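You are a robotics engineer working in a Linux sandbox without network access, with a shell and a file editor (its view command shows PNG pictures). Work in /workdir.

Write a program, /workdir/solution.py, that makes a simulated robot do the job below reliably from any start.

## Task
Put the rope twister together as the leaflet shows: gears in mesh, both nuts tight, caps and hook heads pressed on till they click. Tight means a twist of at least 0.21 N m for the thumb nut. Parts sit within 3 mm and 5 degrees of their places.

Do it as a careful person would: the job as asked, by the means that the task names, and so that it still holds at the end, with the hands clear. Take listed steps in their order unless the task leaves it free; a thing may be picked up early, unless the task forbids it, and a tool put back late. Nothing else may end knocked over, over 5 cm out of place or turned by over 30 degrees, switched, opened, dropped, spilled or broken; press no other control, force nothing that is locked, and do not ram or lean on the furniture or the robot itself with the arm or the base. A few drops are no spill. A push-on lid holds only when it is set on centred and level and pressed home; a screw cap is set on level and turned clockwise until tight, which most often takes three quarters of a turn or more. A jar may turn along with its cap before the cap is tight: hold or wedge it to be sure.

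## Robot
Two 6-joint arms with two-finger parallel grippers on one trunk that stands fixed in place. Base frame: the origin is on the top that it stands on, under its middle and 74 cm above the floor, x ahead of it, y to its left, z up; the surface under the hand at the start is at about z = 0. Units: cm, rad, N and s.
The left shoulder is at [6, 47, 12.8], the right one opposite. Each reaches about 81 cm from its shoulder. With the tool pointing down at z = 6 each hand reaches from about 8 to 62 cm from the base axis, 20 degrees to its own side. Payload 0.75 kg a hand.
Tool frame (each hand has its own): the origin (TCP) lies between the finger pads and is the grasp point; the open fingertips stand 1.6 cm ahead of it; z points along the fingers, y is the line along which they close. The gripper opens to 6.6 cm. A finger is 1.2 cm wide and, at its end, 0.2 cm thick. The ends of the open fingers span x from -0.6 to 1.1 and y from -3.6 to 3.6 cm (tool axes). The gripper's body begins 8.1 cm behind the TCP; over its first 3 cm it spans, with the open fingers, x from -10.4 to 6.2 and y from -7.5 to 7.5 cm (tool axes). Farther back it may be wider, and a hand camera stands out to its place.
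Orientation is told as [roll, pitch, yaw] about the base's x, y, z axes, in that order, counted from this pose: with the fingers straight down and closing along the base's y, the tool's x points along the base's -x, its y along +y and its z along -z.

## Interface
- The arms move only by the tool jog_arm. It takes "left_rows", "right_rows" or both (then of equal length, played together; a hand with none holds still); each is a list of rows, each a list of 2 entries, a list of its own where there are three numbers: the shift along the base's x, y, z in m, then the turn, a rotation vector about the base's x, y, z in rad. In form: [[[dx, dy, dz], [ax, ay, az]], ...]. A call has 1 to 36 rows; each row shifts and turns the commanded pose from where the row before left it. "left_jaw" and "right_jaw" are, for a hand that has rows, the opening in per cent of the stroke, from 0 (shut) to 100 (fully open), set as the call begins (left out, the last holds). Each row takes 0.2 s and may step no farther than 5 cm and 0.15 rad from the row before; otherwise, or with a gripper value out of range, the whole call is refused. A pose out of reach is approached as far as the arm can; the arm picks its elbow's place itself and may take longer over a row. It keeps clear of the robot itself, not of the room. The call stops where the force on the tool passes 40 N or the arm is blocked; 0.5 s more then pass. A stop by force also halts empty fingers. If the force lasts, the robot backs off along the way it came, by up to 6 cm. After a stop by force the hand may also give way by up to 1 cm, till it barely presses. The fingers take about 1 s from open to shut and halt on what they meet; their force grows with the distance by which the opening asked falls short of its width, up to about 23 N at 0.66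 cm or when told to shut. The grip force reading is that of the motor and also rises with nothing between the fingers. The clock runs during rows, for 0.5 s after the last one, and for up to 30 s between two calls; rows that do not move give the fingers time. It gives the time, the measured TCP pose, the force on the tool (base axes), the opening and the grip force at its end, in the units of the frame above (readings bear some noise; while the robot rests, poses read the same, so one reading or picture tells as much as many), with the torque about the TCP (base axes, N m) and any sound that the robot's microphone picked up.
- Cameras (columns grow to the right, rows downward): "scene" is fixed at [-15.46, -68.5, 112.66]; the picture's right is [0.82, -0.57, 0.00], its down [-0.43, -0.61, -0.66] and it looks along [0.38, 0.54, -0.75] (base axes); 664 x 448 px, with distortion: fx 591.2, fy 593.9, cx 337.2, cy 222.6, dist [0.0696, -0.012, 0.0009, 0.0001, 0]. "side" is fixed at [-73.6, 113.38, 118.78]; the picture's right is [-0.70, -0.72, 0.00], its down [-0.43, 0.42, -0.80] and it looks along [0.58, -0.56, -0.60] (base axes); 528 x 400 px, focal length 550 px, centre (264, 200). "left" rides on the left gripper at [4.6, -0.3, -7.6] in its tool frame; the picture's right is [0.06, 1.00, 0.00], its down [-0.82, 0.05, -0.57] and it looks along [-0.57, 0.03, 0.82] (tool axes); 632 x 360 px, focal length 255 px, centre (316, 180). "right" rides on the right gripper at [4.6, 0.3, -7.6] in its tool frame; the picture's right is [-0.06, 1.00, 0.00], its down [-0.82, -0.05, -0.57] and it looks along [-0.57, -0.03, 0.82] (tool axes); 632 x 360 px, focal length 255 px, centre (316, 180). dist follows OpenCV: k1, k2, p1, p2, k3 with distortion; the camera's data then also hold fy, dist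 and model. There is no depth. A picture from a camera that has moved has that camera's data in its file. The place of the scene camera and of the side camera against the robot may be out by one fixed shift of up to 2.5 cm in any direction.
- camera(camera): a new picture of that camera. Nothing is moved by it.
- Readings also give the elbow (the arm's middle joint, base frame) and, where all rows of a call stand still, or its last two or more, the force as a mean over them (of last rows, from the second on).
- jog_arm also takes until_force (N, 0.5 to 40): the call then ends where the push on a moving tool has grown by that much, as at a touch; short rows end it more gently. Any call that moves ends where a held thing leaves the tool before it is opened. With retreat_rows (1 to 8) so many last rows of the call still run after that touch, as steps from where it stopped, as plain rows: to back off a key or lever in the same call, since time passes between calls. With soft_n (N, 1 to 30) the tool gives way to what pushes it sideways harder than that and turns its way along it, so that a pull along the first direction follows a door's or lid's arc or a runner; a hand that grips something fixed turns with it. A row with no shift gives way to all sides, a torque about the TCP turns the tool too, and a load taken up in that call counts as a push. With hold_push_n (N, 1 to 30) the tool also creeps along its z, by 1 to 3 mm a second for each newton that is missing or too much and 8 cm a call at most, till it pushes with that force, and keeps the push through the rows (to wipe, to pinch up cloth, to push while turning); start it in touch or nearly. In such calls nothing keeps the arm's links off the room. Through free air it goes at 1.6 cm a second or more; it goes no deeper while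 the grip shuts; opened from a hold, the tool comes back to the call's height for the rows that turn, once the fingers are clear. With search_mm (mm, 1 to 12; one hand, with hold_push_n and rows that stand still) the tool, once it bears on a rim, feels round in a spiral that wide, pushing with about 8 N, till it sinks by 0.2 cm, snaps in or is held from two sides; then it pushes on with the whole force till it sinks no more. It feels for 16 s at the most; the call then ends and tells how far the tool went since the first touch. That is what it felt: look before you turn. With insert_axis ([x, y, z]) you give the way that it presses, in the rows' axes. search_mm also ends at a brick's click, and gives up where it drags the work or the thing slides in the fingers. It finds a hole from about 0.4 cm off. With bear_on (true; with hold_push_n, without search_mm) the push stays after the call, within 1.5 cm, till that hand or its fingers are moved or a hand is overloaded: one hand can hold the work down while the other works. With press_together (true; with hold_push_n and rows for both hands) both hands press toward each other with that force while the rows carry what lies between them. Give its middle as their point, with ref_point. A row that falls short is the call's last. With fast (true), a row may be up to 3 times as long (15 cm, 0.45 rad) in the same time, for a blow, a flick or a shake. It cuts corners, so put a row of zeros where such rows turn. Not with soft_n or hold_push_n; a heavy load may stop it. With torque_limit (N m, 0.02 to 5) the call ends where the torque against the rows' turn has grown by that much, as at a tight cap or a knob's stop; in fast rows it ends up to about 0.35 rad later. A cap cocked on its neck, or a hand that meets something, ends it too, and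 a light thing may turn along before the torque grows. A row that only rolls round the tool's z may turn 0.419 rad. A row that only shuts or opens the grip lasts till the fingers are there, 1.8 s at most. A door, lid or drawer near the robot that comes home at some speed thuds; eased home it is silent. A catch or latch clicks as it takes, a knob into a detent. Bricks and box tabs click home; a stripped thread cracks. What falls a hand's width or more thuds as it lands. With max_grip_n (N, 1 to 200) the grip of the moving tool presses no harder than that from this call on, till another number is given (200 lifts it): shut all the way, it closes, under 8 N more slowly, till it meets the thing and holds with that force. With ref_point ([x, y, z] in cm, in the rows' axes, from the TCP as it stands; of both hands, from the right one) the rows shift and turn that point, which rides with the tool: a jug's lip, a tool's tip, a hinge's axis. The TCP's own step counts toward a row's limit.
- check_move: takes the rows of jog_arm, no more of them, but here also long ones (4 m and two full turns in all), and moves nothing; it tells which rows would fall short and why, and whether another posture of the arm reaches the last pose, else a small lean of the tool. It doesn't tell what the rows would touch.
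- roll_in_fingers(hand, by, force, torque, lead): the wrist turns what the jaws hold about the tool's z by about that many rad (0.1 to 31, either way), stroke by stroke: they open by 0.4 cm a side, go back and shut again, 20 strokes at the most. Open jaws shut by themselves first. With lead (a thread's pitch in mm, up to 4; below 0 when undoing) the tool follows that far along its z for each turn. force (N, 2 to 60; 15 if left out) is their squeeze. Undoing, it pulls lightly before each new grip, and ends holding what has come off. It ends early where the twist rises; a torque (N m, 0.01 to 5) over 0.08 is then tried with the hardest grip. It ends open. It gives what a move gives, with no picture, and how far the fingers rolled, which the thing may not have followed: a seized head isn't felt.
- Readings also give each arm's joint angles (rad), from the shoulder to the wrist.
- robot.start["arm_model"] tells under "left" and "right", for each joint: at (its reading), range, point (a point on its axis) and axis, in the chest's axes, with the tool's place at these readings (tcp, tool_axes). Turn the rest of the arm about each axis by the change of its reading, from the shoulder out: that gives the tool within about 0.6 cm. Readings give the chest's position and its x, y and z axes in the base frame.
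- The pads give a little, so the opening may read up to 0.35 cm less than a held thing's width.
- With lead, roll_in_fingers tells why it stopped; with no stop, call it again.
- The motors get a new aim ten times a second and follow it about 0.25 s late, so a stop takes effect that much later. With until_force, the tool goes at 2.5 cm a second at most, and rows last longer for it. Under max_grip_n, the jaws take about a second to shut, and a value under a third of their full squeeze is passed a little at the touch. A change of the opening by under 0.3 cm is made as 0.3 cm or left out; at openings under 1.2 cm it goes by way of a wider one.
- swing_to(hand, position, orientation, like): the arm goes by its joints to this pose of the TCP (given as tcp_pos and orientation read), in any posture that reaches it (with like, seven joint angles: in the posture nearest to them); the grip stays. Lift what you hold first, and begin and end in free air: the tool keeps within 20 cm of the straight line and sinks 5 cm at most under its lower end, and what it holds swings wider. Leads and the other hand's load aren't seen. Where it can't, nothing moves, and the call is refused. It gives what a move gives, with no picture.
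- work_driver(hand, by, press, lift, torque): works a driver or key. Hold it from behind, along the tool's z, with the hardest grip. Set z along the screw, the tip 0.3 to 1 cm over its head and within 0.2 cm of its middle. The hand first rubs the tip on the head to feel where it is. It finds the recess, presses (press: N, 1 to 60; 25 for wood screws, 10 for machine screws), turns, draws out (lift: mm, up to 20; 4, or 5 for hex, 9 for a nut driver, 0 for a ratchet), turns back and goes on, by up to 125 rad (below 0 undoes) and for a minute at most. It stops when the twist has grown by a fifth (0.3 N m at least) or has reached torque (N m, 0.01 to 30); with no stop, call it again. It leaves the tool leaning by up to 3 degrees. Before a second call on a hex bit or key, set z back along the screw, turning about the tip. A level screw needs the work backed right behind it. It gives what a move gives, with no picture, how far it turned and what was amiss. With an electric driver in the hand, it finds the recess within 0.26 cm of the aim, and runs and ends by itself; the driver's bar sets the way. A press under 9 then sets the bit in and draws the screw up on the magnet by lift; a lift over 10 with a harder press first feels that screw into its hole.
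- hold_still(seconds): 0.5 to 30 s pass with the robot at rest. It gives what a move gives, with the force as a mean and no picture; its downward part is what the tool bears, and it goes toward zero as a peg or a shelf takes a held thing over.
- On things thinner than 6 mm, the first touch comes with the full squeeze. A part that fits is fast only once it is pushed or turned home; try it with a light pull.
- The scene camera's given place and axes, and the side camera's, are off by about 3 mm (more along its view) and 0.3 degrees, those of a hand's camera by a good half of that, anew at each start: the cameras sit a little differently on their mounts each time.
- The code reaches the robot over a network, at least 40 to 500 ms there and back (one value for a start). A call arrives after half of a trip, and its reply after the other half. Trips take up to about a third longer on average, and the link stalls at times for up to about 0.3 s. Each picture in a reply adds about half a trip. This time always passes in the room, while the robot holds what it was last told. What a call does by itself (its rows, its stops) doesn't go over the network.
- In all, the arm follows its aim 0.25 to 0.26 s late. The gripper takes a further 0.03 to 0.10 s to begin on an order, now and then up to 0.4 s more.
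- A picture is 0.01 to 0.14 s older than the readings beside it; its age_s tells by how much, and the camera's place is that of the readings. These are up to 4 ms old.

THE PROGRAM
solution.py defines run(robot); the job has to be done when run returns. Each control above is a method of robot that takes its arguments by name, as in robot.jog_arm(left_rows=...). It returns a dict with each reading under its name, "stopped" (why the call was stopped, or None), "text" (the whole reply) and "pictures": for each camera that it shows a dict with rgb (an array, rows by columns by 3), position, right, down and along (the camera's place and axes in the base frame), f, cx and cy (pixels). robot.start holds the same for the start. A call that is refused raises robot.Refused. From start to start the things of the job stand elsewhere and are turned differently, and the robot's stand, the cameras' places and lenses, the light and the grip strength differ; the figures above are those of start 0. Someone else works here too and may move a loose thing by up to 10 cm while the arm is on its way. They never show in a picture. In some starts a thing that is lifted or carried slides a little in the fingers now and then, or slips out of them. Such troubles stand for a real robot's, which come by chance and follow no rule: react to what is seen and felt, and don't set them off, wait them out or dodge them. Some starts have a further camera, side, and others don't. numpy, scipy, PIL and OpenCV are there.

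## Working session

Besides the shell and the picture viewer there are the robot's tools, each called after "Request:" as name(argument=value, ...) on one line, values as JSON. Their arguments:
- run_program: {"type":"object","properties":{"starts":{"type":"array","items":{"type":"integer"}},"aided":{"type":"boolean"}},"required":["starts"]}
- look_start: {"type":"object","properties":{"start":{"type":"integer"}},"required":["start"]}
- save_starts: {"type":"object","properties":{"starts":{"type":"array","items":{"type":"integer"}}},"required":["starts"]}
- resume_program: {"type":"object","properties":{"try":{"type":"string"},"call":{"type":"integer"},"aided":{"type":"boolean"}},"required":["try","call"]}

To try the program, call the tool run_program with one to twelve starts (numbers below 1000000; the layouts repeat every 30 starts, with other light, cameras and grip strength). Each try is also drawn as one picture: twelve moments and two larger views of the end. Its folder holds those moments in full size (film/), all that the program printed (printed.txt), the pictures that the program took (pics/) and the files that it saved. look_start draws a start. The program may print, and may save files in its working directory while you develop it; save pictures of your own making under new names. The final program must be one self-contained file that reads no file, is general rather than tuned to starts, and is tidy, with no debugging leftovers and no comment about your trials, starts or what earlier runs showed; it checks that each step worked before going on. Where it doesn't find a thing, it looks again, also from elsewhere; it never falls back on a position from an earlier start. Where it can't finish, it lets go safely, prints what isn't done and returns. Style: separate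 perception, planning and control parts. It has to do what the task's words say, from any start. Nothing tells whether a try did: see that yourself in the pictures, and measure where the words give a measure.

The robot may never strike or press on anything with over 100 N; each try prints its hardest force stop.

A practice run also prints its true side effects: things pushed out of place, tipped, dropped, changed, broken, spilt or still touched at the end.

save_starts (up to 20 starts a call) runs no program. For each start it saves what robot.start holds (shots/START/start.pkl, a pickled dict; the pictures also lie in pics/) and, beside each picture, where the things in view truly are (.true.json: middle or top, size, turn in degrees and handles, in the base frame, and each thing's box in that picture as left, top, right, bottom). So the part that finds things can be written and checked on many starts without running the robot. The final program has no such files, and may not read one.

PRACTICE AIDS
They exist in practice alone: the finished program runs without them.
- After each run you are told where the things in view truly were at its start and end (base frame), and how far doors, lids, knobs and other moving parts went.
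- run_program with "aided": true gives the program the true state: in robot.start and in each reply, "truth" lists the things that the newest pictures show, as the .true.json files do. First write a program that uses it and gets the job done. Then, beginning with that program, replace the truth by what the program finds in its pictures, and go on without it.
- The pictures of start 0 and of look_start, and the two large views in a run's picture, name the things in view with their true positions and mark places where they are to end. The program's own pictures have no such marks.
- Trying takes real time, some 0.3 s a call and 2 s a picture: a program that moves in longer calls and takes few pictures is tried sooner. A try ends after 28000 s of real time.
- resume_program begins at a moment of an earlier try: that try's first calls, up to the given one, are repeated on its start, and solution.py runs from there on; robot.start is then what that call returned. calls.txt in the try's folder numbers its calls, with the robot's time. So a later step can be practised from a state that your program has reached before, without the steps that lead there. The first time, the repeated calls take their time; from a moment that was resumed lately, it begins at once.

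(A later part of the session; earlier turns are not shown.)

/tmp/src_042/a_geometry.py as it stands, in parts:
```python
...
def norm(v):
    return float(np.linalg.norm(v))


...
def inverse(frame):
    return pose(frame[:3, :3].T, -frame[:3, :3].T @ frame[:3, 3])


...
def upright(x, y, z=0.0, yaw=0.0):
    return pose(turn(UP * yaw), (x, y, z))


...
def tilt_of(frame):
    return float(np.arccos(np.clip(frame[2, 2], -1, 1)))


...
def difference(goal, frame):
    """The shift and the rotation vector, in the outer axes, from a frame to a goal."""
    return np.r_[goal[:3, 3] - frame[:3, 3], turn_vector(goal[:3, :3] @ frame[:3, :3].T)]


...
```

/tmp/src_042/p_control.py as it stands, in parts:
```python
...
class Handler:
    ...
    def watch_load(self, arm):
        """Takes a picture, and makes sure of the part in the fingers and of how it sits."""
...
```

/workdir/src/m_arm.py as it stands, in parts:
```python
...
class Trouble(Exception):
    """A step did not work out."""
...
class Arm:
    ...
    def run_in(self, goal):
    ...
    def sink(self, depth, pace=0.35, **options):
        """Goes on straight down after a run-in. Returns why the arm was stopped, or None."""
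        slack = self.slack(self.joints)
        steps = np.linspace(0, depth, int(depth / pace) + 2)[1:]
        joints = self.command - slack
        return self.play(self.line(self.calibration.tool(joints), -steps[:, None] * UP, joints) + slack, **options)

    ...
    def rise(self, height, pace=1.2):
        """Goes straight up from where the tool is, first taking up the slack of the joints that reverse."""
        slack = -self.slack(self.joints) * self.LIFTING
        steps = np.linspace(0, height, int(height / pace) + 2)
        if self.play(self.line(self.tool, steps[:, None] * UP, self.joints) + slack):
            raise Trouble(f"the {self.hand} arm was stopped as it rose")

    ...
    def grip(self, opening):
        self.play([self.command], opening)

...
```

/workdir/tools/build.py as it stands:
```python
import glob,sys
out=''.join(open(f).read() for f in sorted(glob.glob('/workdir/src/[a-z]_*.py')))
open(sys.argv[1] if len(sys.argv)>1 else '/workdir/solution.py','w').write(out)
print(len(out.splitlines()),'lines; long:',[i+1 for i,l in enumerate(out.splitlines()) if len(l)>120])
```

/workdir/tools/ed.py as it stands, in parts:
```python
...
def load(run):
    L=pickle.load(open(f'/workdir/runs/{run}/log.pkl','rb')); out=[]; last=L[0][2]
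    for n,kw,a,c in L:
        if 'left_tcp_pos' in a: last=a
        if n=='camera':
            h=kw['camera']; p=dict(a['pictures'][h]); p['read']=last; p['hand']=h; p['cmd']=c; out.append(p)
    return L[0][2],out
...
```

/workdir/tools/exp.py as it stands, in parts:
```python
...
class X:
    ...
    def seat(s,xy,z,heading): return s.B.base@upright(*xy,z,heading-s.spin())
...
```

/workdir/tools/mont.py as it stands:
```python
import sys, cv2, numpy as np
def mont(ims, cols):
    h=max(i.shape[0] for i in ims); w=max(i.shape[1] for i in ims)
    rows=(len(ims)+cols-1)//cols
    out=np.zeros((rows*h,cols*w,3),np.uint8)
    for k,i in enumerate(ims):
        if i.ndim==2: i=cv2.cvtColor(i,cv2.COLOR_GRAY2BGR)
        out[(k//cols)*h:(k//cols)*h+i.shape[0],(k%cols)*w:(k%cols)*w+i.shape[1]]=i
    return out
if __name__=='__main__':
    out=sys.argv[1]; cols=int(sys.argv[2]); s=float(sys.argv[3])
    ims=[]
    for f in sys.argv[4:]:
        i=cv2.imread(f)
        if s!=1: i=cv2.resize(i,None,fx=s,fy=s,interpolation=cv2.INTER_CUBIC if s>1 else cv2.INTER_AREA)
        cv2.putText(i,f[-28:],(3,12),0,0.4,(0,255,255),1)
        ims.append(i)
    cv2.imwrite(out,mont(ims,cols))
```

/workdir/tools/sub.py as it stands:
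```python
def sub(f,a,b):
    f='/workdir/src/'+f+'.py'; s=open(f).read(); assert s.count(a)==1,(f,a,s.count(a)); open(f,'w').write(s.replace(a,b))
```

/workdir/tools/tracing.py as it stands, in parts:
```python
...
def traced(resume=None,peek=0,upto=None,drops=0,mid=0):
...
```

```bash
cd /workdir && cat tools/sub.py && python3 - <<'E'
import sys; sys.path.insert(0,'tools')
from sub import sub
sub('g_watch','''    Only changes in how it looks are believed, so that flaws of its model cancel."""
''','''    Only changes in how it looks are believed, so that flaws of its model cancel. A look that was far
    from the pose and comes back to it is no such change."""
''')
sub('g_watch','''    CHANCE_EDGES = 8
''','''    CHANCE_EDGES, FLAW = 8, 0.15
''')
sub('g_watch','''    def fit(self, picture, held, reaches):
''','''    @staticmethod
    def gap(held, other):
        return norm(difference(held, other) * (1, 1, 1, 2, 2, 1))

    def fit(self, picture, held, reaches):
''')
sub('g_watch','''        self.pose, self.look = look @ inverse(self.look) @ self.pose, look
''','''        misread = self.gap(self.look, self.pose) > self.FLAW and self.gap(look, self.pose) < self.gap(look, self.look)
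        self.pose, self.look = look if misread else look @ inverse(self.look) @ self.pose, look
''')
sub('m_arm','''    STROKE = 6.6
''','''    STROKE, TOUCH = 6.6, 7.5
''')
sub('m_arm','''        return self.sink(short) if not stopped and 0.15 < short < 1.0 else stopped
''','''        return self.sink(short) if not (stopped or self.touches) and 0.15 < short < 1.0 else stopped
''')
sub('m_arm','''    @property
    def held(self):
''','''    @property
    def touches(self):
        """Whether more than friction holds the sinking hand up."""
        return self.reply[self.hand + "_force"][2] > self.TOUCH

    @property
    def held(self):
''')
sub('p_control','''            raise Trouble(f"the fingers did not get round the {kind.name}")
        arm.grip(0)
''','''            raise Trouble(f"the fingers did not get round the {kind.name}")
        if arm.touches:
            arm.rise(0.1)
        arm.grip(0)
''')
sub('p_control','''        arm = self.fitter
        for tries, gap in enumerate((1.5, 0.5, 0.5, 0.5, 0.5, 0.5)):
            over = upright(*feeler, seat.entry - seat.home + gap)
            arm.run_in(over @ target @ inverse(arm.load.pose))
            picture = self.watch_load(arm)
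''','''        arm, held = self.fitter, self.fitter.load.pose
        for tries, gap in enumerate((1.5, 0.5, 0.5, 0.5, 0.5, 0.5)):
            over = upright(*feeler, seat.entry - seat.home + gap)
            arm.run_in(over @ target @ inverse(arm.load.pose))
            picture = self.watch_load(arm)
            if tilt_of(inverse(held) @ arm.load.pose) > 0.35:
                raise Trouble(f"the {seat.kind.name} has swung round in the fingers")
''')
sub('p_control','''        """Slides the held part down its pin in stages. Returns whether it went all the way."""
        stages =''','''        """Slides the held part down its pin in stages. Returns whether it went all the way.

        A nut takes so little of its stud that it has to go straight, too."""
        start = self.fitter.held
        stages =''')
sub('p_control','''                return False
        return True

    def put_on''','''                return False
        return seat.kind is not NUT or norm(difference(self.fitter.held, start)[:2]) < 0.18

    def put_on''')
E
diff -r /tmp/src_042 src; grep -n "def tilt_of" -A3 src/a_geometry.py; grep -n checkpoint runs/042_start261/log.txt runs/042_start258/log.txt | cut -c1-120
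```

```text
def sub(f,a,b):
    f='/workdir/src/'+f+'.py'; s=open(f).read(); assert s.count(a)==1,(f,a,s.count(a)); open(f,'w').write(s.replace(a,b))
diff -r /tmp/src_042/g_watch.py src/g_watch.py
37c37,38
<     Only changes in how it looks are believed, so that flaws of its model cancel."""
---
>     Only changes in how it looks are believed, so that flaws of its model cancel. A look that was far
>     from the pose and comes back to it is no such change."""
40c41
<     CHANCE_EDGES = 8
---
>     CHANCE_EDGES, FLAW = 8, 0.15
57a59,62
>     @staticmethod
>     def gap(held, other):
>         return norm(difference(held, other) * (1, 1, 1, 2, 2, 1))
> 
81c86,87
<         self.pose, self.look = look @ inverse(self.look) @ self.pose, look
---
>         misread = self.gap(self.look, self.pose) > self.FLAW and self.gap(look, self.pose) < self.gap(look, self.look)
>         self.pose, self.look = look if misread else look @ inverse(self.look) @ self.pose, look
diff -r /tmp/src_042/m_arm.py src/m_arm.py
25c25
<     STROKE = 6.6
---
>     STROKE, TOUCH = 6.6, 7.5
146c146
<         return self.sink(short) if not stopped and 0.15 < short < 1.0 else stopped
---
>         return self.sink(short) if not (stopped or self.touches) and 0.15 < short < 1.0 else stopped
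180a181,185
> 
>     @property
>     def touches(self):
>         """Whether more than friction holds the sinking hand up."""
>         return self.reply[self.hand + "_force"][2] > self.TOUCH
diff -r /tmp/src_042/p_control.py src/p_control.py
176a177,178
>         if arm.touches:
>             arm.rise(0.1)
288c290
<         arm = self.fitter
---
>         arm, held = self.fitter, self.fitter.load.pose
292a295,296
>             if tilt_of(inverse(held) @ arm.load.pose) > 0.35:
>                 raise Trouble(f"the {seat.kind.name} has swung round in the fingers")
302c306,309
<         """Slides the held part down its pin in stages. Returns whether it went all the way."""
---
>         """Slides the held part down its pin in stages. Returns whether it went all the way.
> 
>         A nut takes so little of its stud that it has to go straight, too."""
>         start = self.fitter.held
307c314
<         return True
---
>         return seat.kind is not NUT or norm(difference(self.fitter.held, start)[:2]) < 0.18
91:def tilt_of(frame):
92-    return float(np.arccos(np.clip(frame[2, 2], -1, 1)))
93-
94-
runs/042_start261/log.txt:75:== checkpoint 82 prepared real 291 cpu 38
runs/042_start261/log.txt:113:== checkpoint 106 filled 1 centre gear real 358 cpu 42
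runs/042_start261/log.txt:151:== checkpoint 128 filled 2 small gear real 417 cpu 48
runs/042_start261/log.txt:227:== checkpoint 173 filled 3 small gear real 514 cpu 59
runs/042_start261/log.txt:295:== checkpoint 216 filled 4 small gear real 589 cpu 65
runs/042_start261/log.txt:364:== checkpoint 262 filled 5 crank gear real 791 cpu 93
runs/042_start261/log.txt:407:== checkpoint 289 filled 6 spacer real 841 cpu 96
runs/042_start261/log.txt:446:== checkpoint 312 filled 7 spacer real 871 cpu 99
runs/042_start261/log.txt:487:== checkpoint 337 filled 8 horseshoe plate real 966 cpu 119
runs/042_start261/log.txt:683:== checkpoint 459 filled 9 thumb nut real 1283 cpu 129
runs/042_start261/log.txt:881:== checkpoint 581 filled 10 thumb nut real 1462 cpu 138
runs/042_start261/log.txt:929:== checkpoint 607 filled 11 axle cap real 1501 cpu 142
runs/042_start261/log.txt:1003:== checkpoint 654 filled 12 axle cap real 1565 cpu 147
runs/042_start261/log.txt:1058:== checkpoint 688 filled 13 hook head real 1625 cpu 151
runs/042_start261/log.txt:1115:== checkpoint 724 filled 14 hook head real 1680 cpu 155
runs/042_start261/log.txt:1207:== checkpoint 775 search real 1785 cpu 162
runs/042_start261/log.txt:1328:== checkpoint 883 search real 2111 cpu 290
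runs/042_start261/log.txt:1417:== checkpoint 955 search real 2241 cpu 315
runs/042_start261/log.txt:1541:== checkpoint 1048 filled 15 hook head real 2407 cpu 336
runs/042_start258/log.txt:76:== checkpoint 82 prepared real 298 cpu 37
runs/042_start258/log.txt:127:== checkpoint 110 filled 1 centre gear real 369 cpu 41
runs/042_start258/log.txt:185:== checkpoint 141 filled 2 small gear real 453 cpu 49
runs/042_start258/log.txt:260:== checkpoint 187 filled 3 small gear real 549 cpu 60
runs/042_start258/log.txt:333:== checkpoint 230 filled 4 small gear real 635 cpu 67
runs/042_start258/log.txt:412:== checkpoint 276 filled 5 crank gear real 837 cpu 95
runs/042_start258/log.txt:457:== checkpoint 303 filled 6 spacer real 886 cpu 98
runs/042_start258/log.txt:494:== checkpoint 326 filled 7 spacer real 920 cpu 100
runs/042_start258/log.txt:531:== checkpoint 349 filled 8 horseshoe plate real 990 cpu 115
runs/042_start258/log.txt:757:== checkpoint 484 filled 9 thumb nut real 1356 cpu 126
runs/042_start258/log.txt:830:== checkpoint 532 search real 1420 cpu 132
runs/042_start258/log.txt:893:== checkpoint 588 search real 1534 cpu 158
runs/042_start258/log.txt:1016:== checkpoint 691 search real 1912 cpu 302
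runs/042_start258/log.txt:1096:== checkpoint 758 search real 2047 cpu 334
runs/042_start258/log.txt:1175:== checkpoint 825 search real 2185 cpu 365
runs/042_start258/log.txt:1265:== checkpoint 897 search real 2334 cpu 396
runs/042_start258/log.txt:1350:== checkpoint 969 search real 2473 cpu 423
runs/042_start258/log.txt:1594:== checkpoint 1133 filled 10 thumb nut real 2782 cpu 454
runs/042_start258/log.txt:1642:== checkpoint 1161 filled 11 axle cap real 2825 cpu 457
runs/042_start258/log.txt:1696:== checkpoint 1190 filled 12 axle cap real 2873 cpu 460
runs/042_start258/log.txt:1761:== checkpoint 1228 filled 13 hook head real 2934 cpu 464
runs/042_start258/log.txt:1818:== checkpoint 1264 filled 14 hook head real 2980 cpu 467
runs/042_start258/log.txt:1916:== checkpoint 1324 filled 15 hook head real 3058 cpu 473
```

```bash
cd /workdir && cat > solution.py <<'E'
import sys; sys.path.insert(0,'/workdir/tools')
from tracing import traced
run=traced(resume=('042_start261',724))
E
cat tools/core.py
```

```text
import os; os.environ["OPENBLAS_NUM_THREADS"]="1"
import glob,pickle,sys
import numpy as np
np.set_printoptions(precision=3,suppress=True,linewidth=200)
for _f in sorted(glob.glob('/workdir/src/[a-z]_*.py')): exec(compile(open(_f).read(),_f,'exec'),globals())
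from mont import mont
from ed import load,draw
```

Request:
resume_program(try="042_start261", call=724)

```text
start 261: the program ran to its end; ended at 1286 s after 39 calls; force stops 0; side effects: none; picture: runs/043_start261/film.png
truly, at the start (base frame, cm): centre gear middle [6.9, 25.5, 1.7], turned 85.0 degrees; crank gear middle [53.7, -16.4, 3.2], turned -176.0 degrees; horseshoe plate middle [43.3, 33.6, 0.5], turned -88.0 degrees; small gear middle [17.6, -22.4, 2.0], turned -134.0 degrees; small gear middle [30.1, -7.1, 2.0], turned -3.0 degrees; small gear middle [14.8, 11.5, 2.0], turned 149.0 degrees; plate spacer middle [22.1, 49.2, 0.7], turned -80.0 degrees; plate spacer middle [33.3, 31.5, 0.7], turned 71.0 degrees; hook head middle [43.8, 19.9, 2.1], turned -4.0 degrees; hook head middle [32.2, 43.0, 2.1], turned 165.0 degrees; hook head middle [20.3, 2.6, 2.1], turned 164.0 degrees; thumb nut middle [35.3, -11.4, 0.9], turned 176.0 degrees; axle cap middle [29.6, -14.0, 0.8], turned -152.0 degrees; thumb nut middle [37.5, -6.5, 0.9], turned 107.0 degrees; axle cap middle [29.5, 29.1, 0.8], turned 103.0 degrees; dowel blank middle [47.0, -52.7, 2.8], turned -90.0 degrees
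truly, at the end (base frame, cm): centre gear middle [34.5, 14.7, 3.5], turned 125.0 degrees; crank gear middle [34.6, 7.6, 5.0], turned -72.0 degrees; horseshoe plate middle [34.5, 15.7, 3.6], turned -91.0 degrees; small gear middle [30.0, 12.2, 3.8], turned -120.0 degrees; small gear middle [34.5, 20.0, 3.8], turned 41.0 degrees; small gear middle [39.0, 12.1, 3.8], turned -174.0 degrees; plate spacer middle [30.0, 17.4, 2.4], turned 55.0 degrees; hook head middle [29.9, 12.2, 6.6], turned 21.0 degrees; hook head middle [34.5, 20.0, 6.6], turned 139.0 degrees; hook head middle [39.0, 12.2, 6.6], turned -136.0 degrees; thumb nut middle [39.0, 17.3, 5.0], turned 19.0 degrees; axle cap middle [34.5, 8.0, 6.1], turned -91.0 degrees; thumb nut middle [30.0, 17.3, 5.0], turned -52.0 degrees; axle cap middle [34.5, 14.8, 6.1], turned 177.0 degrees; guide bridge middle [31.5, -30.8, 1.1], turned -90.0 degrees; grooved backer middle [44.5, -31.0, 1.5], turned -90.0 degrees
```

```bash
cd /workdir && grep -E "pinched|load|follow|LOWER|INSPECT|SETDOWN|lined|!!" runs/043_start261/log.txt | cut -c1-150; cat > solution.py <<'E'
import sys; sys.path.insert(0,'/workdir/tools')
from tracing import traced
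run=traced(resume=('042_start258',484),upto=10)
E
```

```text
  pinched (0.5 0.5 -0.1|1 0 0)
  load 23 [0.25 0.01 1.96] bias (-1.0 0.0 1.1|-7 -22 -0)
  follow True 1.45 (0.0 -0.1 0.3|-1 7 1) [44.46 21.05 4.20] yaw 0 tilt 0.7 
  follow True 1.59 (0.0 -0.0 0.1|-2 -0 0) [31.08 12.86 9.42] yaw 30 tilt 1.3 
  follow True 1.48 (0.1 -0.0 -0.4|1 -0 0) [31.00 12.98 7.54] yaw 30 tilt 1.3 
  follow True 1.58 (0.1 0.0 -0.4|-1 -2 -0) [30.85 13.03 6.41] yaw 30 tilt 0.4 
  lined (0, 0) (0.2 0.1 0.8|7 -3 5)
LOWER hook head True h 0.12 (0.1 -0.1 6.7|3 -6 3)
INSPECT hook head h 0.61 tilt 0.7 0.93 
INSPECT hook head h 0.02 tilt 1.3 0.90 
```

Request:
resume_program(try="042_start258", call=484)

```text
start 258: the program ran to its end; ended at 1211 s after 131 calls; force stops 0; side effects: none; picture: runs/044_start258/film.png
truly, at the start (base frame, cm): centre gear middle [16.1, 19.6, 1.7], turned 100.0 degrees; crank gear middle [29.6, -7.1, 3.2], turned 78.0 degrees; horseshoe plate middle [43.5, 33.7, 0.5], turned -90.0 degrees; small gear middle [32.4, 28.7, 2.0], turned -22.0 degrees; small gear middle [33.5, -20.1, 2.0], turned 134.0 degrees; small gear middle [46.2, -2.1, 2.0], turned 140.0 degrees; plate spacer middle [28.3, 35.1, 0.7], turned -89.0 degrees; plate spacer middle [29.8, 46.5, 0.7], turned 51.0 degrees; hook head middle [21.6, 31.7, 2.1], turned -132.0 degrees; hook head middle [14.0, 7.2, 2.1], turned -58.0 degrees; hook head middle [38.5, -6.4, 2.1], turned 178.0 degrees; thumb nut middle [20.5, -9.1, 0.9], turned -77.0 degrees; axle cap middle [46.6, 22.6, 0.8], turned -140.0 degrees; thumb nut middle [40.1, -21.7, 0.9], turned -41.0 degrees; axle cap middle [22.9, 10.1, 0.8], turned 162.0 degrees; dowel blank middle [47.0, -52.7, 2.8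], turned -90.0 degrees
truly, at the end (base frame, cm): centre gear middle [34.5, 14.8, 3.5], turned 71.0 degrees; crank gear middle [34.5, 7.6, 5.0], turned -80.0 degrees; horseshoe plate middle [34.5, 15.7, 3.6], turned -90.0 degrees; small gear middle [39.0, 12.2, 3.8], turned -10.0 degrees; small gear middle [34.5, 20.0, 3.8], turned -159.0 degrees; small gear middle [30.0, 12.1, 3.8], turned -174.0 degrees; plate spacer middle [30.0, 17.3, 2.4], turned -90.0 degrees; plate spacer middle [39.0, 17.4, 2.4], turned -100.0 degrees; hook head middle [21.6, 31.7, 2.1], turned -132.0 degrees; hook head middle [14.0, 7.2, 2.1], turned -58.0 degrees; hook head middle [38.5, -6.4, 2.1], turned 178.0 degrees; thumb nut middle [39.0, 17.4, 5.0], turned 69.0 degrees; axle cap middle [46.6, 22.6, 0.8], turned -140.0 degrees; thumb nut middle [30.0, 17.4, 5.0], turned 124.0 degrees; axle cap middle [22.9, 10.1, 0.8], turned 162.0 degrees; guide bridge middle [31.5, -30.8, 1.1], turned -90.0 degrees
```

```bash
cd /workdir && grep -E "LOWER|!!|TIGHTEN" runs/044_start258/log.txt | cut -c1-120; python3 tools/build.py && rm -rf /tmp/src_045 && cp -r src /tmp/src_045 && wc -l solution.py && head -30 solution.py && python3 -m pyflakes solution.py 2>&1 | head; grep -nE "open\(|/workdir|pickle|truth" solution.py
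```

```text
LOWER thumb nut True h 0.06 (0.2 -0.6 7.6|-1 -2 -1)
TIGHTEN True
TIGHTEN True
2438 lines; long: []
2438 solution.py
"""Assembles the rope twister with the two arms, guided by the hand cameras.

Lengths are in cm, angles in rad, and poses are 4 x 4 matrices. The file has five parts:
geometry, the models of the things, perception, planning and control.
"""
import re
from collections import Counter
from contextlib import suppress
from dataclasses import dataclass, replace
from functools import cached_property, lru_cache
from itertools import product

import cv2
import numpy as np
from scipy.spatial.transform import Rotation

# ======================================================================================
# Geometry
# ======================================================================================

UP = np.array([0.0, 0.0, 1.0])
FINGERS_DOWN = np.diag([-1.0, 1.0, -1.0])


def norm(v):
    return float(np.linalg.norm(v))


def unit(v):
    return v / np.maximum(np.linalg.norm(v, axis=-1, keepdims=True), 1e-12)
python3.13: No module named pyflakes
```

Request:
run_program(starts=[300,301,302,303,304,305,306,307,308,309,310,311])

```text
start 300: the program ran to its end; ended at 1300 s after 750 calls; force stops 0; side effects: none; picture: runs/045_start300/film.png
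truly, at the start (base frame, cm): centre gear middle [43.3, 28.7, 1.7], turned -22.0 degrees; crank gear middle [15.3, -5.4, 3.2], turned 108.0 degrees; horseshoe plate middle [41.5, 44.6, 0.5], turned 70.0 degrees; small gear middle [14.5, 14.4, 2.0], turned -165.0 degrees; small gear middle [50.2, -22.9, 2.0], turned 91.0 degrees; small gear middle [47.1, -14.8, 2.0], turned -169.0 degrees; plate spacer middle [14.9, 22.3, 0.7], turned 126.0 degrees; plate spacer middle [22.6, 12.3, 0.7], turned -148.0 degrees; hook head middle [27.5, 36.1, 2.1], turned 37.0 degrees; hook head middle [28.6, -4.0, 2.1], turned 110.0 degrees; hook head middle [25.3, 30.3, 2.1], turned -17.0 degrees; thumb nut middle [21.5, 6.9, 0.9], turned -101.0 degrees; axle cap middle [16.9, -16.6, 0.8], turned 61.0 degrees; thumb nut middle [39.8, -10.7, 0.9], turned 122.0 degrees; axle cap middle [42.1, -18.8, 0.8], turned -101.0 degrees; dowel blank middle [47.0, -52.7, 2.8], turned -90.0 degrees
truly, at the end (base frame, cm): centre gear middle [34.5, 14.7, 3.5], turned -81.0 degrees; crank gear middle [34.4, 7.6, 5.0], turned -112.0 degrees; horseshoe plate middle [34.5, 15.7, 3.6], turned -90.0 degrees; small gear middle [39.0, 12.1, 3.8], turned -116.0 degrees; small gear middle [30.0, 12.1, 3.8], turned 125.0 degrees; small gear middle [34.5, 19.9, 3.8], turned -140.0 degrees; plate spacer middle [39.0, 17.4, 2.4], turned -129.0 degrees; plate spacer middle [30.0, 17.4, 2.4], turned -119.0 degrees; hook head middle [39.0, 12.2, 6.6], turned 56.0 degrees; hook head middle [29.9, 12.2, 6.6], turned -124.0 degrees; hook head middle [34.5, 19.9, 6.6], turned -68.0 degrees; thumb nut middle [39.0, 17.3, 5.0], turned 64.0 degrees; axle cap middle [34.5, 14.8, 6.1], turned 1.0 degrees; thumb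 nut middle [30.0, 17.3, 5.0], turned -122.0 degrees; axle cap middle [34.5, 7.9, 6.1], turned 79.0 degrees; guide bridge middle [31.5, -30.8, 1.1], turned -90.0 degrees

start 301: the program ran to its end; ended at 1230 s after 696 calls; force stops 0; side effects: none; picture: runs/045_start301/film.png
truly, at the start (base frame, cm): centre gear middle [9.1, 31.9, 1.7], turned 10.0 degrees; crank gear middle [19.0, 0.1, 3.2], turned -120.0 degrees; horseshoe plate middle [42.1, 45.4, 0.5], turned -106.0 degrees; small gear middle [43.9, 0.2, 2.0], turned 75.0 degrees; small gear middle [31.5, -12.1, 2.0], turned -67.0 degrees; small gear middle [33.8, 3.3, 2.0], turned -42.0 degrees; plate spacer middle [22.2, 21.2, 0.7], turned -10.0 degrees; plate spacer middle [18.9, 34.9, 0.7], turned 23.0 degrees; hook head middle [48.4, 9.5, 2.1], turned -65.0 degrees; hook head middle [46.6, 30.5, 2.1], turned 14.0 degrees; hook head middle [14.8, 20.0, 2.1], turned 106.0 degrees; thumb nut middle [17.1, 13.3, 0.9], turned -42.0 degrees; axle cap middle [22.1, 15.3, 0.8], turned 1.0 degrees; thumb nut middle [29.3, -4.6, 0.9], turned -51.0 degrees; axle cap middle [45.5, 25.4, 0.8], turned 40.0 degrees; dowel blank middle [47.0, -47.7, 2.8], turned -90.0 degrees
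truly, at the end (base frame, cm): centre gear middle [34.5, 19.7, 3.5], turned 74.0 degrees; crank gear middle [34.5, 12.6, 5.0], turned -85.0 degrees; horseshoe plate middle [34.4, 20.7, 3.6], turned -90.0 degrees; small gear middle [30.0, 17.2, 3.8], turned 86.0 degrees; small gear middle [34.5, 24.9, 3.8], turned -34.0 degrees; small gear middle [39.0, 17.2, 3.8], turned -13.0 degrees; plate spacer middle [30.0, 22.3, 2.4], turned 18.0 degrees; plate spacer middle [38.9, 22.4, 2.4], turned -67.0 degrees; hook head middle [29.9, 17.2, 6.6], turned 45.0 degrees; hook head middle [34.5, 24.9, 6.6], turned -44.0 degrees; hook head middle [38.9, 17.2, 6.6], turned -112.0 degrees; thumb nut middle [39.0, 22.3, 5.0], turned 106.0 degrees; axle cap middle [34.5, 19.7, 6.1], turned -30.0 degrees; thumb nut middle [30.0, 22.3, 5.0], turned 98.0 degrees; axle cap middle [34.5, 13.0, 6.1], turned -110.0 degrees; guide bridge middle [31.5, -25.8, 1.1], turned -90.0 degrees

start 302: the program ran to its end; ended at 1364 s after 780 calls; force stops 0; side effects: none; picture: runs/045_start302/film.png
truly, at the start (base frame, cm): centre gear middle [33.9, 30.4, 1.7], turned -162.0 degrees; crank gear middle [25.2, -8.1, 3.2], turned 63.0 degrees; horseshoe plate middle [22.3, 44.8, 0.5], turned 170.0 degrees; small gear middle [39.6, -19.6, 2.0], turned 120.0 degrees; small gear middle [26.2, -17.9, 2.0], turned 79.0 degrees; small gear middle [18.7, 18.4, 2.0], turned -93.0 degrees; plate spacer middle [46.6, 15.4, 0.7], turned 2.0 degrees; plate spacer middle [22.8, 32.6, 0.7], turned -170.0 degrees; hook head middle [47.6, 33.9, 2.1], turned -161.0 degrees; hook head middle [44.8, -5.5, 2.1], turned -146.0 degrees; hook head middle [23.7, 23.2, 2.1], turned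 96.0 degrees; thumb nut middle [15.8, 0.7, 0.9], turned 97.0 degrees; axle cap middle [24.7, -0.3, 0.8], turned 138.0 degrees; thumb nut middle [46.8, -15.2, 0.9], turned 23.0 degrees; axle cap middle [34.7, -6.1, 0.8], turned -8.0 degrees; guide bridge middle [31.5, -30.7, 1.1], turned -90.0 degrees
truly, at the end (base frame, cm): centre gear middle [34.5, 14.8, 3.5], turned -136.0 degrees; crank gear middle [34.6, 7.6, 5.0], turned -72.0 degrees; horseshoe plate middle [34.5, 15.7, 3.6], turned -90.0 degrees; small gear middle [29.9, 12.2, 3.8], turned 150.0 degrees; small gear middle [34.5, 20.0, 3.8], turned 129.0 degrees; small gear middle [39.0, 12.2, 3.8], turned -87.0 degrees; plate spacer middle [30.0, 17.3, 2.4], turned 63.0 degrees; plate spacer middle [39.0, 17.3, 2.4], turned 86.0 degrees; hook head middle [34.5, 20.0, 6.6], turned 20.0 degrees; hook head middle [29.8, 12.2, 6.6], turned -91.0 degrees; hook head middle [39.0, 12.2, 6.6], turned 32.0 degrees; thumb nut middle [39.0, 17.4, 5.0], turned -112.0 degrees; axle cap middle [34.5, 14.8, 6.1], turned 78.0 degrees; thumb nut middle [30.0, 17.4, 5.0], turned -155.0 degrees; axle cap middle [34.5, 8.0, 6.1], turned -23.0 degrees; guide bridge middle [31.5, -30.7, 1.1], turned -90.0 degrees

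start 303: the program ran to its end; ended at 1716 s after 849 calls; force stops 0; side effects: none; picture: runs/045_start303/film.png
truly, at the start (base frame, cm): centre gear middle [2.2, 32.9, 1.7], turned -110.0 degrees; crank gear middle [17.6, -1.3, 3.2], turned -166.0 degrees; horseshoe plate middle [29.8, 49.8, 0.5], turned -142.0 degrees; small gear middle [14.5, 10.5, 2.0], turned 75.0 degrees; small gear middle [39.5, 2.0, 2.0], turned 94.0 degrees; small gear middle [27.6, -10.9, 2.0], turned -167.0 degrees; plate spacer middle [33.1, 31.4, 0.7], turned 29.0 degrees; plate spacer middle [13.3, 33.9, 0.7], turned 126.0 degrees; hook head middle [20.2, 12.0, 2.1], turned -43.0 degrees; hook head middle [20.5, 32.5, 2.1], turned -165.0 degrees; hook head middle [38.7, -10.4, 2.1], turned 96.0 degrees; thumb nut middle [14.8, 17.9, 0.9], turned -124.0 degrees; axle cap middle [26.5, 32.9, 0.8], turned 153.0 degrees; thumb nut middle [17.8, -17.0, 0.9], turned -44.0 degrees; axle cap middle [51.9, -9.2, 0.8], turned -38.0 degrees; dowel blank middle [42.0, -47.7, 2.8], turned -90.0 degrees
truly, at the end (base frame, cm): centre gear middle [29.5, 19.7, 3.5], turned -76.0 degrees; crank gear middle [29.6, 12.6, 5.0], turned -72.0 degrees; horseshoe plate middle [29.5, 20.7, 3.6], turned -91.0 degrees; small gear middle [34.0, 17.1, 3.8], turned 92.0 degrees; small gear middle [29.5, 24.9, 3.8], turned -96.0 degrees; small gear middle [25.0, 17.2, 3.8], turned -116.0 degrees; plate spacer middle [25.0, 22.3, 2.4], turned 59.0 degrees; plate spacer middle [34.0, 22.3, 2.4], turned -159.0 degrees; hook head middle [25.0, 17.2, 6.6], turned -13.0 degrees; hook head middle [34.0, 17.2, 6.6], turned 144.0 degrees; hook head middle [29.5, 25.0, 6.6], turned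 145.0 degrees; thumb nut middle [34.0, 22.4, 5.0], turned 37.0 degrees; axle cap middle [29.5, 19.8, 6.1], turned 93.0 degrees; thumb nut middle [25.0, 22.4, 5.0], turned 13.0 degrees; axle cap middle [29.5, 13.0, 6.1], turned 22.0 degrees; guide bridge middle [26.5, -25.8, 1.1], turned -90.0 degrees

start 304: the program ran to its end; ended at 1578 s after 784 calls; force stops 0; side effects: none; picture: runs/045_start304/film.png
truly, at the start (base frame, cm): centre gear middle [21.7, 34.4, 1.7], turned 113.0 degrees; crank gear middle [19.7, 18.6, 3.2], turned 27.0 degrees; horseshoe plate middle [38.1, 34.5, 0.5], turned 79.0 degrees; small gear middle [30.1, -21.2, 2.0], turned 66.0 degrees; small gear middle [54.5, -21.0, 2.0], turned -41.0 degrees; small gear middle [38.8, -5.1, 2.0], turned 105.0 degrees; plate spacer middle [22.4, 10.8, 0.7], turned 74.0 degrees; plate spacer middle [46.5, 21.4, 0.7], turned 109.0 degrees; hook head middle [34.3, 46.9, 2.1], turned 124.0 degrees; hook head middle [25.5, 44.3, 2.1], turned 122.0 degrees; hook head middle [46.9, -6.3, 2.1], turned 17.0 degrees; thumb nut middle [29.1, -8.1, 0.9], turned -53.0 degrees; axle cap middle [47.3, 2.1, 0.8], turned 30.0 degrees; thumb nut middle [20.8, 2.3, 0.9], turned 124.0 degrees; axle cap middle [25.6, -3.5, 0.8], turned 97.0 degrees; rope twister leaflet middle [60.3, 14.7, 13.3], turned -90.0 degrees
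truly, at the end (base frame, cm): centre gear middle [34.5, 14.7, 3.5], turned 69.0 degrees; crank gear middle [34.6, 7.6, 5.0], turned -78.0 degrees; horseshoe plate middle [34.4, 15.7, 3.6], turned -90.0 degrees; small gear middle [39.0, 12.2, 3.8], turned 132.0 degrees; small gear middle [29.9, 12.2, 3.8], turned 53.0 degrees; small gear middle [34.5, 20.0, 3.8], turned 157.0 degrees; plate spacer middle [30.0, 17.4, 2.4], turned 48.0 degrees; hook head middle [38.9, 12.2, 6.6], turned 33.0 degrees; hook head middle [34.4, 20.0, 6.6], turned 91.0 degrees; hook head middle [30.0, 12.2, 6.6], turned -34.0 degrees; thumb nut middle [30.0, 17.4, 5.0], turned 90.0 degrees; axle cap middle [34.5, 8.0, 6.1], turned 104.0 degrees; thumb nut middle [39.0, 17.4, 5.0], turned -84.0 degrees; axle cap middle [34.5, 14.8, 6.1], turned -41.0 degrees; guide bridge middle [31.5, -30.7, 1.1], turned -90.0 degrees; grooved backer middle [44.5, -31.0, 1.5], turned -90.0 degrees

start 305: the program ran to its end; ended at 1227 s after 731 calls; force stops 0; side effects: none; picture: runs/045_start305/film.png
truly, at the start (base frame, cm): centre gear middle [23.3, 31.3, 1.7], turned 105.0 degrees; crank gear middle [18.8, -11.7, 3.2], turned 154.0 degrees; horseshoe plate middle [43.5, 33.7, 0.5], turned -90.0 degrees; small gear middle [51.2, -19.8, 2.0], turned -13.0 degrees; small gear middle [16.1, 2.3, 2.0], turned -95.0 degrees; small gear middle [39.4, -14.4, 2.0], turned -130.0 degrees; plate spacer middle [27.5, 43.8, 0.7], turned -35.0 degrees; plate spacer middle [15.5, 27.9, 0.7], turned -78.0 degrees; hook head middle [32.9, 41.9, 2.1], turned 6.0 degrees; hook head middle [47.7, 7.9, 2.1], turned -106.0 degrees; hook head middle [45.1, 22.0, 2.1], turned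 -26.0 degrees; thumb nut middle [20.4, 17.3, 0.9], turned 175.0 degrees; axle cap middle [28.5, 39.6, 0.8], turned 98.0 degrees; thumb nut middle [38.1, -4.1, 0.9], turned -118.0 degrees; axle cap middle [10.7, 0.8, 0.8], turned 164.0 degrees; dowel blank middle [47.0, -52.7, 2.8], turned -90.0 degrees
truly, at the end (base frame, cm): centre gear middle [34.5, 14.7, 3.5], turned 143.0 degrees; crank gear middle [34.6, 7.6, 5.0], turned -73.0 degrees; horseshoe plate middle [34.4, 15.7, 3.6], turned -90.0 degrees; small gear middle [30.0, 12.1, 3.8], turned -25.0 degrees; small gear middle [39.0, 12.1, 3.8], turned -86.0 degrees; small gear middle [34.5, 20.0, 3.8], turned -48.0 degrees; plate spacer middle [30.0, 17.4, 2.4], turned -35.0 degrees; plate spacer middle [39.0, 17.4, 2.4], turned -167.0 degrees; hook head middle [38.9, 12.2, 6.6], turned -103.0 degrees; hook head middle [29.9, 12.2, 6.6], turned 43.0 degrees; hook head middle [34.5, 20.0, 6.6], turned 144.0 degrees; thumb nut middle [39.0, 17.3, 5.0], turned -43.0 degrees; axle cap middle [34.5, 14.8, 6.1], turned 68.0 degrees; thumb nut middle [30.0, 17.3, 5.0], turned 57.0 degrees; axle cap middle [34.5, 8.0, 6.1], turned 148.0 degrees; guide bridge middle [31.5, -30.8, 1.1], turned -90.0 degrees

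start 306: the program ran to its end; ended at 1464 s after 774 calls; force stops 0; side effects: none; picture: runs/045_start306/film.png
truly, at the start (base frame, cm): centre gear middle [21.3, 37.4, 1.7], turned 155.0 degrees; crank gear middle [15.8, 17.3, 3.2], turned 69.0 degrees; horseshoe plate middle [41.2, 35.0, 0.5], turned -92.0 degrees; small gear middle [38.0, -22.1, 2.0], turned -51.0 degrees; small gear middle [25.9, -4.9, 2.0], turned -10.0 degrees; small gear middle [18.4, 6.3, 2.0], turned -1.0 degrees; plate spacer middle [30.6, 45.7, 0.7], turned 150.0 degrees; plate spacer middle [27.2, 25.3, 0.7], turned -145.0 degrees; hook head middle [46.2, 4.6, 2.1], turned -159.0 degrees; hook head middle [29.1, 36.0, 2.1], turned -177.0 degrees; hook head middle [26.1, 0.4, 2.1], turned -111.0 degrees; thumb nut middle [21.3, 0.5, 0.9], turned -94.0 degrees; axle cap middle [33.3, -0.1, 0.8], turned -164.0 degrees; thumb nut middle [36.7, -6.5, 0.9], turned -137.0 degrees; axle cap middle [41.7, -6.5, 0.8], turned 180.0 degrees; dowel blank middle [47.0, -52.7, 2.8], turned -90.0 degrees
truly, at the end (base frame, cm): centre gear middle [34.5, 14.7, 3.5], turned 96.0 degrees; crank gear middle [34.4, 7.6, 5.0], turned -108.0 degrees; horseshoe plate middle [34.5, 15.7, 3.6], turned -90.0 degrees; small gear middle [30.0, 12.2, 3.8], turned 34.0 degrees; small gear middle [34.5, 20.0, 3.8], turned -121.0 degrees; small gear middle [39.0, 12.1, 3.8], turned 25.0 degrees; plate spacer middle [39.0, 17.3, 2.4], turned 0.0 degrees; plate spacer middle [30.0, 17.3, 2.4], turned 80.0 degrees; hook head middle [30.0, 12.2, 6.6], turned -169.0 degrees; hook head middle [39.0, 12.2, 6.6], turned 64.0 degrees; hook head middle [34.5, 20.0, 6.6], turned -2.0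 degrees; thumb nut middle [39.0, 17.4, 5.0], turned 30.0 degrees; axle cap middle [34.5, 14.8, 6.1], turned -120.0 degrees; thumb nut middle [30.0, 17.4, 5.0], turned -85.0 degrees; axle cap middle [34.5, 7.9, 6.1], turned 120.0 degrees; guide bridge middle [31.5, -30.8, 1.1], turned -90.0 degrees

start 307: the program ran to its end; ended at 1409 s after 799 calls; force stops 0; side effects: none; picture: runs/045_start307/film.png
truly, at the start (base frame, cm): centre gear middle [15.3, 32.8, 1.7], turned 100.0 degrees; crank gear middle [25.1, -4.9, 3.2], turned 139.0 degrees; horseshoe plate middle [40.9, 35.2, 0.5], turned -83.0 degrees; small gear middle [22.6, 18.1, 2.0], turned -51.0 degrees; small gear middle [42.5, -18.4, 2.0], turned -105.0 degrees; small gear middle [57.4, -16.9, 2.0], turned 102.0 degrees; plate spacer middle [17.2, 10.3, 0.7], turned 116.0 degrees; plate spacer middle [11.5, 11.5, 0.7], turned -41.0 degrees; hook head middle [45.4, 23.4, 2.1], turned -80.0 degrees; hook head middle [24.5, 38.4, 2.1], turned 155.0 degrees; hook head middle [41.6, -2.2, 2.1], turned -18.0 degrees; thumb nut middle [31.4, -14.6, 0.9], turned -34.0 degrees; axle cap middle [52.1, -14.5, 0.8], turned -86.0 degrees; thumb nut middle [41.8, -11.9, 0.9], turned -82.0 degrees; axle cap middle [37.5, -7.1, 0.8], turned 124.0 degrees; dowel blank middle [47.0, -52.7, 2.8], turned -90.0 degrees
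truly, at the end (base frame, cm): centre gear middle [34.5, 14.7, 3.5], turned 140.0 degrees; crank gear middle [34.3, 7.6, 5.0], turned -112.0 degrees; horseshoe plate middle [34.4, 15.7, 3.6], turned -90.0 degrees; small gear middle [39.0, 12.2, 3.8], turned -24.0 degrees; small gear middle [34.5, 20.0, 3.8], turned -40.0 degrees; small gear middle [30.0, 12.2, 3.8], turned -145.0 degrees; plate spacer middle [30.0, 17.3, 2.4], turned 160.0 degrees; plate spacer middle [39.0, 17.4, 2.4], turned -116.0 degrees; hook head middle [34.4, 20.0, 6.6], turned 46.0 degrees; hook head middle [39.0, 12.2, 6.6], turned 102.0 degrees; hook head middle [30.0, 12.2, 6.6], turned 79.0 degrees; thumb nut middle [39.0, 17.4, 5.0], turned 69.0 degrees; axle cap middle [34.5, 7.9, 6.1], turned -71.0 degrees; thumb nut middle [30.0, 17.4, 5.0], turned 95.0 degrees; axle cap middle [34.5, 14.7, 6.1], turned -176.0 degrees; guide bridge middle [31.5, -30.8, 1.1], turned -90.0 degrees

start 308: the program ran to its end; ended at 2010 s after 982 calls; force stops 0; side effects: none; picture: runs/045_start308/film.png
truly, at the start (base frame, cm): centre gear middle [22.5, 27.2, 1.7], turned -126.0 degrees; crank gear middle [23.9, -2.2, 3.2], turned 138.0 degrees; horseshoe plate middle [44.5, 40.3, 0.5], turned 133.0 degrees; small gear middle [29.2, -11.9, 2.0], turned 68.0 degrees; small gear middle [42.3, -14.1, 2.0], turned 41.0 degrees; small gear middle [32.9, -20.9, 2.0], turned 111.0 degrees; plate spacer middle [8.0, 33.5, 0.7], turned -172.0 degrees; plate spacer middle [22.8, 16.6, 0.7], turned -171.0 degrees; hook head middle [30.9, 33.6, 2.1], turned -178.0 degrees; hook head middle [32.0, 26.7, 2.1], turned -148.0 degrees; hook head middle [42.1, -2.1, 2.1],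 turned -3.0 degrees; thumb nut middle [37.9, -4.4, 0.9], turned -9.0 degrees; axle cap middle [35.9, -14.6, 0.8], turned 167.0 degrees; thumb nut middle [18.2, 13.6, 0.9], turned -164.0 degrees; axle cap middle [13.2, -2.4, 0.8], turned 118.0 degrees; dowel blank middle [47.0, -52.7, 2.8], turned -90.0 degrees
truly, at the end (base frame, cm): centre gear middle [34.5, 14.8, 3.5], turned -171.0 degrees; crank gear middle [34.6, 7.6, 5.0], turned -78.0 degrees; horseshoe plate middle [34.5, 15.7, 3.6], turned -91.0 degrees; small gear middle [39.0, 12.1, 3.8], turned 125.0 degrees; small gear middle [30.0, 12.2, 3.8], turned 104.0 degrees; small gear middle [34.5, 19.9, 3.8], turned 160.0 degrees; plate spacer middle [30.0, 17.3, 2.4], turned -127.0 degrees; plate spacer middle [39.0, 17.4, 2.4], turned 99.0 degrees; hook head middle [39.0, 12.1, 6.6], turned 89.0 degrees; hook head middle [34.5, 19.9, 6.6], turned -58.0 degrees; hook head middle [30.0, 12.2, 6.6], turned -2.0 degrees; thumb nut middle [30.0, 17.3, 5.0], turned 91.0 degrees; axle cap middle [34.5, 7.9, 6.1], turned -27.0 degrees; thumb nut middle [39.0, 17.3, 5.0], turned -16.0 degrees; axle cap middle [34.5, 14.8, 6.1], turned 88.0 degrees; guide bridge middle [31.5, -30.8, 1.1], turned -90.0 degrees

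start 309: the program ran to its end; ended at 1484 s after 752 calls; force stops 0; side effects: none; picture: runs/045_start309/film.png
truly, at the start (base frame, cm): centre gear middle [14.6, 24.8, 1.7], turned 32.0 degrees; crank gear middle [40.0, -9.6, 3.2], turned -142.0 degrees; horseshoe plate middle [22.5, 43.2, 0.5], turned 98.0 degrees; small gear middle [37.5, -20.7, 2.0], turned 108.0 degrees; small gear middle [28.7, -4.0, 2.0], turned 69.0 degrees; small gear middle [30.5, -19.2, 2.0], turned 3.0 degrees; plate spacer middle [25.9, 33.6, 0.7], turned 105.0 degrees; plate spacer middle [47.1, 13.0, 0.7], turned -71.0 degrees; hook head middle [35.0, 32.9, 2.1], turned 174.0 degrees; hook head middle [43.2, 42.8, 2.1], turned -118.0 degrees; hook head middle [48.2, -10.7, 2.1], turned 11.0 degrees; thumb nut middle [16.1, 13.3, 0.9], turned 52.0 degrees; axle cap middle [46.5, 1.6, 0.8], turned 137.0 degrees; thumb nut middle [24.0, 16.3, 0.9], turned 154.0 degrees; axle cap middle [22.9, 2.8, 0.8], turned 72.0 degrees; rope twister leaflet middle [60.5, 17.2, 13.3], turned -87.0 degrees
truly, at the end (base frame, cm): centre gear middle [34.5, 14.8, 3.5], turned 38.0 degrees; crank gear middle [34.5, 7.6, 5.0], turned -87.0 degrees; horseshoe plate middle [34.5, 15.7, 3.6], turned -91.0 degrees; small gear middle [30.0, 12.2, 3.8], turned 174.0 degrees; small gear middle [39.0, 12.1, 3.8], turned -165.0 degrees; small gear middle [34.5, 19.9, 3.8], turned 47.0 degrees; plate spacer middle [39.0, 17.3, 2.4], turned 165.0 degrees; plate spacer middle [30.0, 17.4, 2.4], turned 48.0 degrees; hook head middle [39.0, 12.2, 6.6], turned -179.0 degrees; hook head middle [34.5, 19.9, 6.6], turned 148.0 degrees; hook head middle [30.0, 12.2, 6.6], turned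 57.0 degrees; thumb nut middle [39.0, 17.3, 5.0], turned -147.0 degrees; axle cap middle [34.5, 7.9, 6.1], turned 122.0 degrees; thumb nut middle [30.0, 17.4, 5.0], turned -130.0 degrees; axle cap middle [34.5, 14.8, 6.1], turned 103.0 degrees; guide bridge middle [31.5, -30.8, 1.1], turned -90.0 degrees

start 310: the program ran to its end; ended at 1656 s after 793 calls; force stops 0; side effects: none; picture: runs/045_start310/film.png
truly, at the start (base frame, cm): centre gear middle [37.3, 32.8, 1.7], turned 131.0 degrees; crank gear middle [13.8, -11.7, 3.2], turned -30.0 degrees; horseshoe plate middle [37.0, 47.3, 0.5], turned -1.0 degrees; small gear middle [9.9, 17.5, 2.0], turned 112.0 degrees; small gear middle [24.1, -5.6, 2.0], turned -55.0 degrees; small gear middle [15.1, 8.9, 2.0], turned -107.0 degrees; plate spacer middle [13.3, 26.6, 0.7], turned -108.0 degrees; plate spacer middle [18.9, 43.7, 0.7], turned -125.0 degrees; hook head middle [17.3, 15.5, 2.1], turned 120.0 degrees; hook head middle [36.1, -0.6, 2.1], turned -174.0 degrees; hook head middle [24.9, -14.0, 2.1], turned 140.0 degrees; thumb nut middle [44.9, -15.3, 0.9], turned -42.0 degrees; axle cap middle [32.2, -14.0, 0.8], turned -133.0 degrees; thumb nut middle [37.2, -6.2, 0.9], turned -27.0 degrees; axle cap middle [38.7, 4.9, 0.8], turned -120.0 degrees; dowel blank middle [42.0, -47.7, 2.8], turned -90.0 degrees
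truly, at the end (base frame, cm): centre gear middle [29.5, 19.8, 3.5], turned 59.0 degrees; crank gear middle [29.6, 12.6, 5.0], turned -68.0 degrees; horseshoe plate middle [29.5, 20.7, 3.6], turned -90.0 degrees; small gear middle [29.5, 24.9, 3.8], turned 137.0 degrees; small gear middle [25.0, 17.1, 3.8], turned 165.0 degrees; small gear middle [34.0, 17.1, 3.8], turned -73.0 degrees; plate spacer middle [25.1, 22.3, 2.4], turned 40.0 degrees; hook head middle [34.1, 17.1, 6.6], turned 168.0 degrees; hook head middle [29.5, 24.9, 6.6], turned 67.0 degrees; hook head middle [25.0, 17.1, 6.6], turned 123.0 degrees; thumb nut middle [25.0, 22.4, 5.0], turned 59.0 degrees; axle cap middle [29.5, 12.9, 6.1], turned -148.0 degrees; thumb nut middle [34.0, 22.4, 5.0], turned 127.0 degrees; axle cap middle [29.5, 19.7, 6.1], turned -136.0 degrees; guide bridge middle [26.5, -25.8, 1.1], turned -90.0 degrees; grooved backer middle [39.5, -26.0, 1.5], turned -90.0 degrees

start 311: the program ran to its end; ended at 1491 s after 812 calls; force stops 0; side effects: none; picture: runs/045_start311/film.png
truly, at the start (base frame, cm): centre gear middle [25.3, 39.6, 1.7], turned -53.0 degrees; crank gear middle [44.4, 28.5, 3.2], turned 67.0 degrees; horseshoe plate middle [49.6, 46.7, 0.5], turned 107.0 degrees; small gear middle [32.1, -20.9, 2.0], turned 96.0 degrees; small gear middle [21.0, -10.4, 2.0], turned -178.0 degrees; small gear middle [46.2, -12.4, 2.0], turned -111.0 degrees; plate spacer middle [8.4, 34.7, 0.7], turned 69.0 degrees; plate spacer middle [47.6, 13.9, 0.7], turned 173.0 degrees; hook head middle [17.1, 16.5, 2.1], turned -1.0 degrees; hook head middle [15.0, 9.7, 2.1], turned -168.0 degrees; hook head middle [16.3, -0.8, 2.1], turned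 -24.0 degrees; thumb nut middle [21.0, 5.4, 0.9], turned -56.0 degrees; axle cap middle [46.9, -17.3, 0.8], turned -87.0 degrees; thumb nut middle [48.2, -5.2, 0.9], turned 151.0 degrees; axle cap middle [58.1, -14.1, 0.8], turned -113.0 degrees; guide bridge middle [31.5, -30.8, 1.1], turned -90.0 degrees
truly, at the end (base frame, cm): centre gear middle [34.5, 14.7, 3.5], turned -121.0 degrees; crank gear middle [34.5, 7.6, 5.0], turned -88.0 degrees; horseshoe plate middle [34.5, 15.6, 3.6], turned -90.0 degrees; small gear middle [34.5, 19.9, 3.8], turned 130.0 degrees; small gear middle [39.0, 12.1, 3.8], turned -159.0 degrees; small gear middle [30.0, 12.1, 3.8], turned -105.0 degrees; plate spacer middle [30.0, 17.3, 2.4], turned 85.0 degrees; hook head middle [30.0, 12.2, 6.6], turned -2.0 degrees; hook head middle [39.0, 12.1, 6.6], turned -136.0 degrees; hook head middle [34.5, 20.0, 6.6], turned -1.0 degrees; thumb nut middle [39.0, 17.4, 5.0], turned 99.0 degrees; axle cap middle [34.5, 14.7, 6.1], turned -84.0 degrees; thumb nut middle [30.0, 17.4, 5.0], turned -13.0 degrees; axle cap middle [34.5, 7.9, 6.1], turned -115.0 degrees; guide bridge middle [31.5, -30.8, 1.1], turned -90.0 degrees; grooved backer middle [44.5, -31.0, 1.5], turned -90.0 degrees
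```

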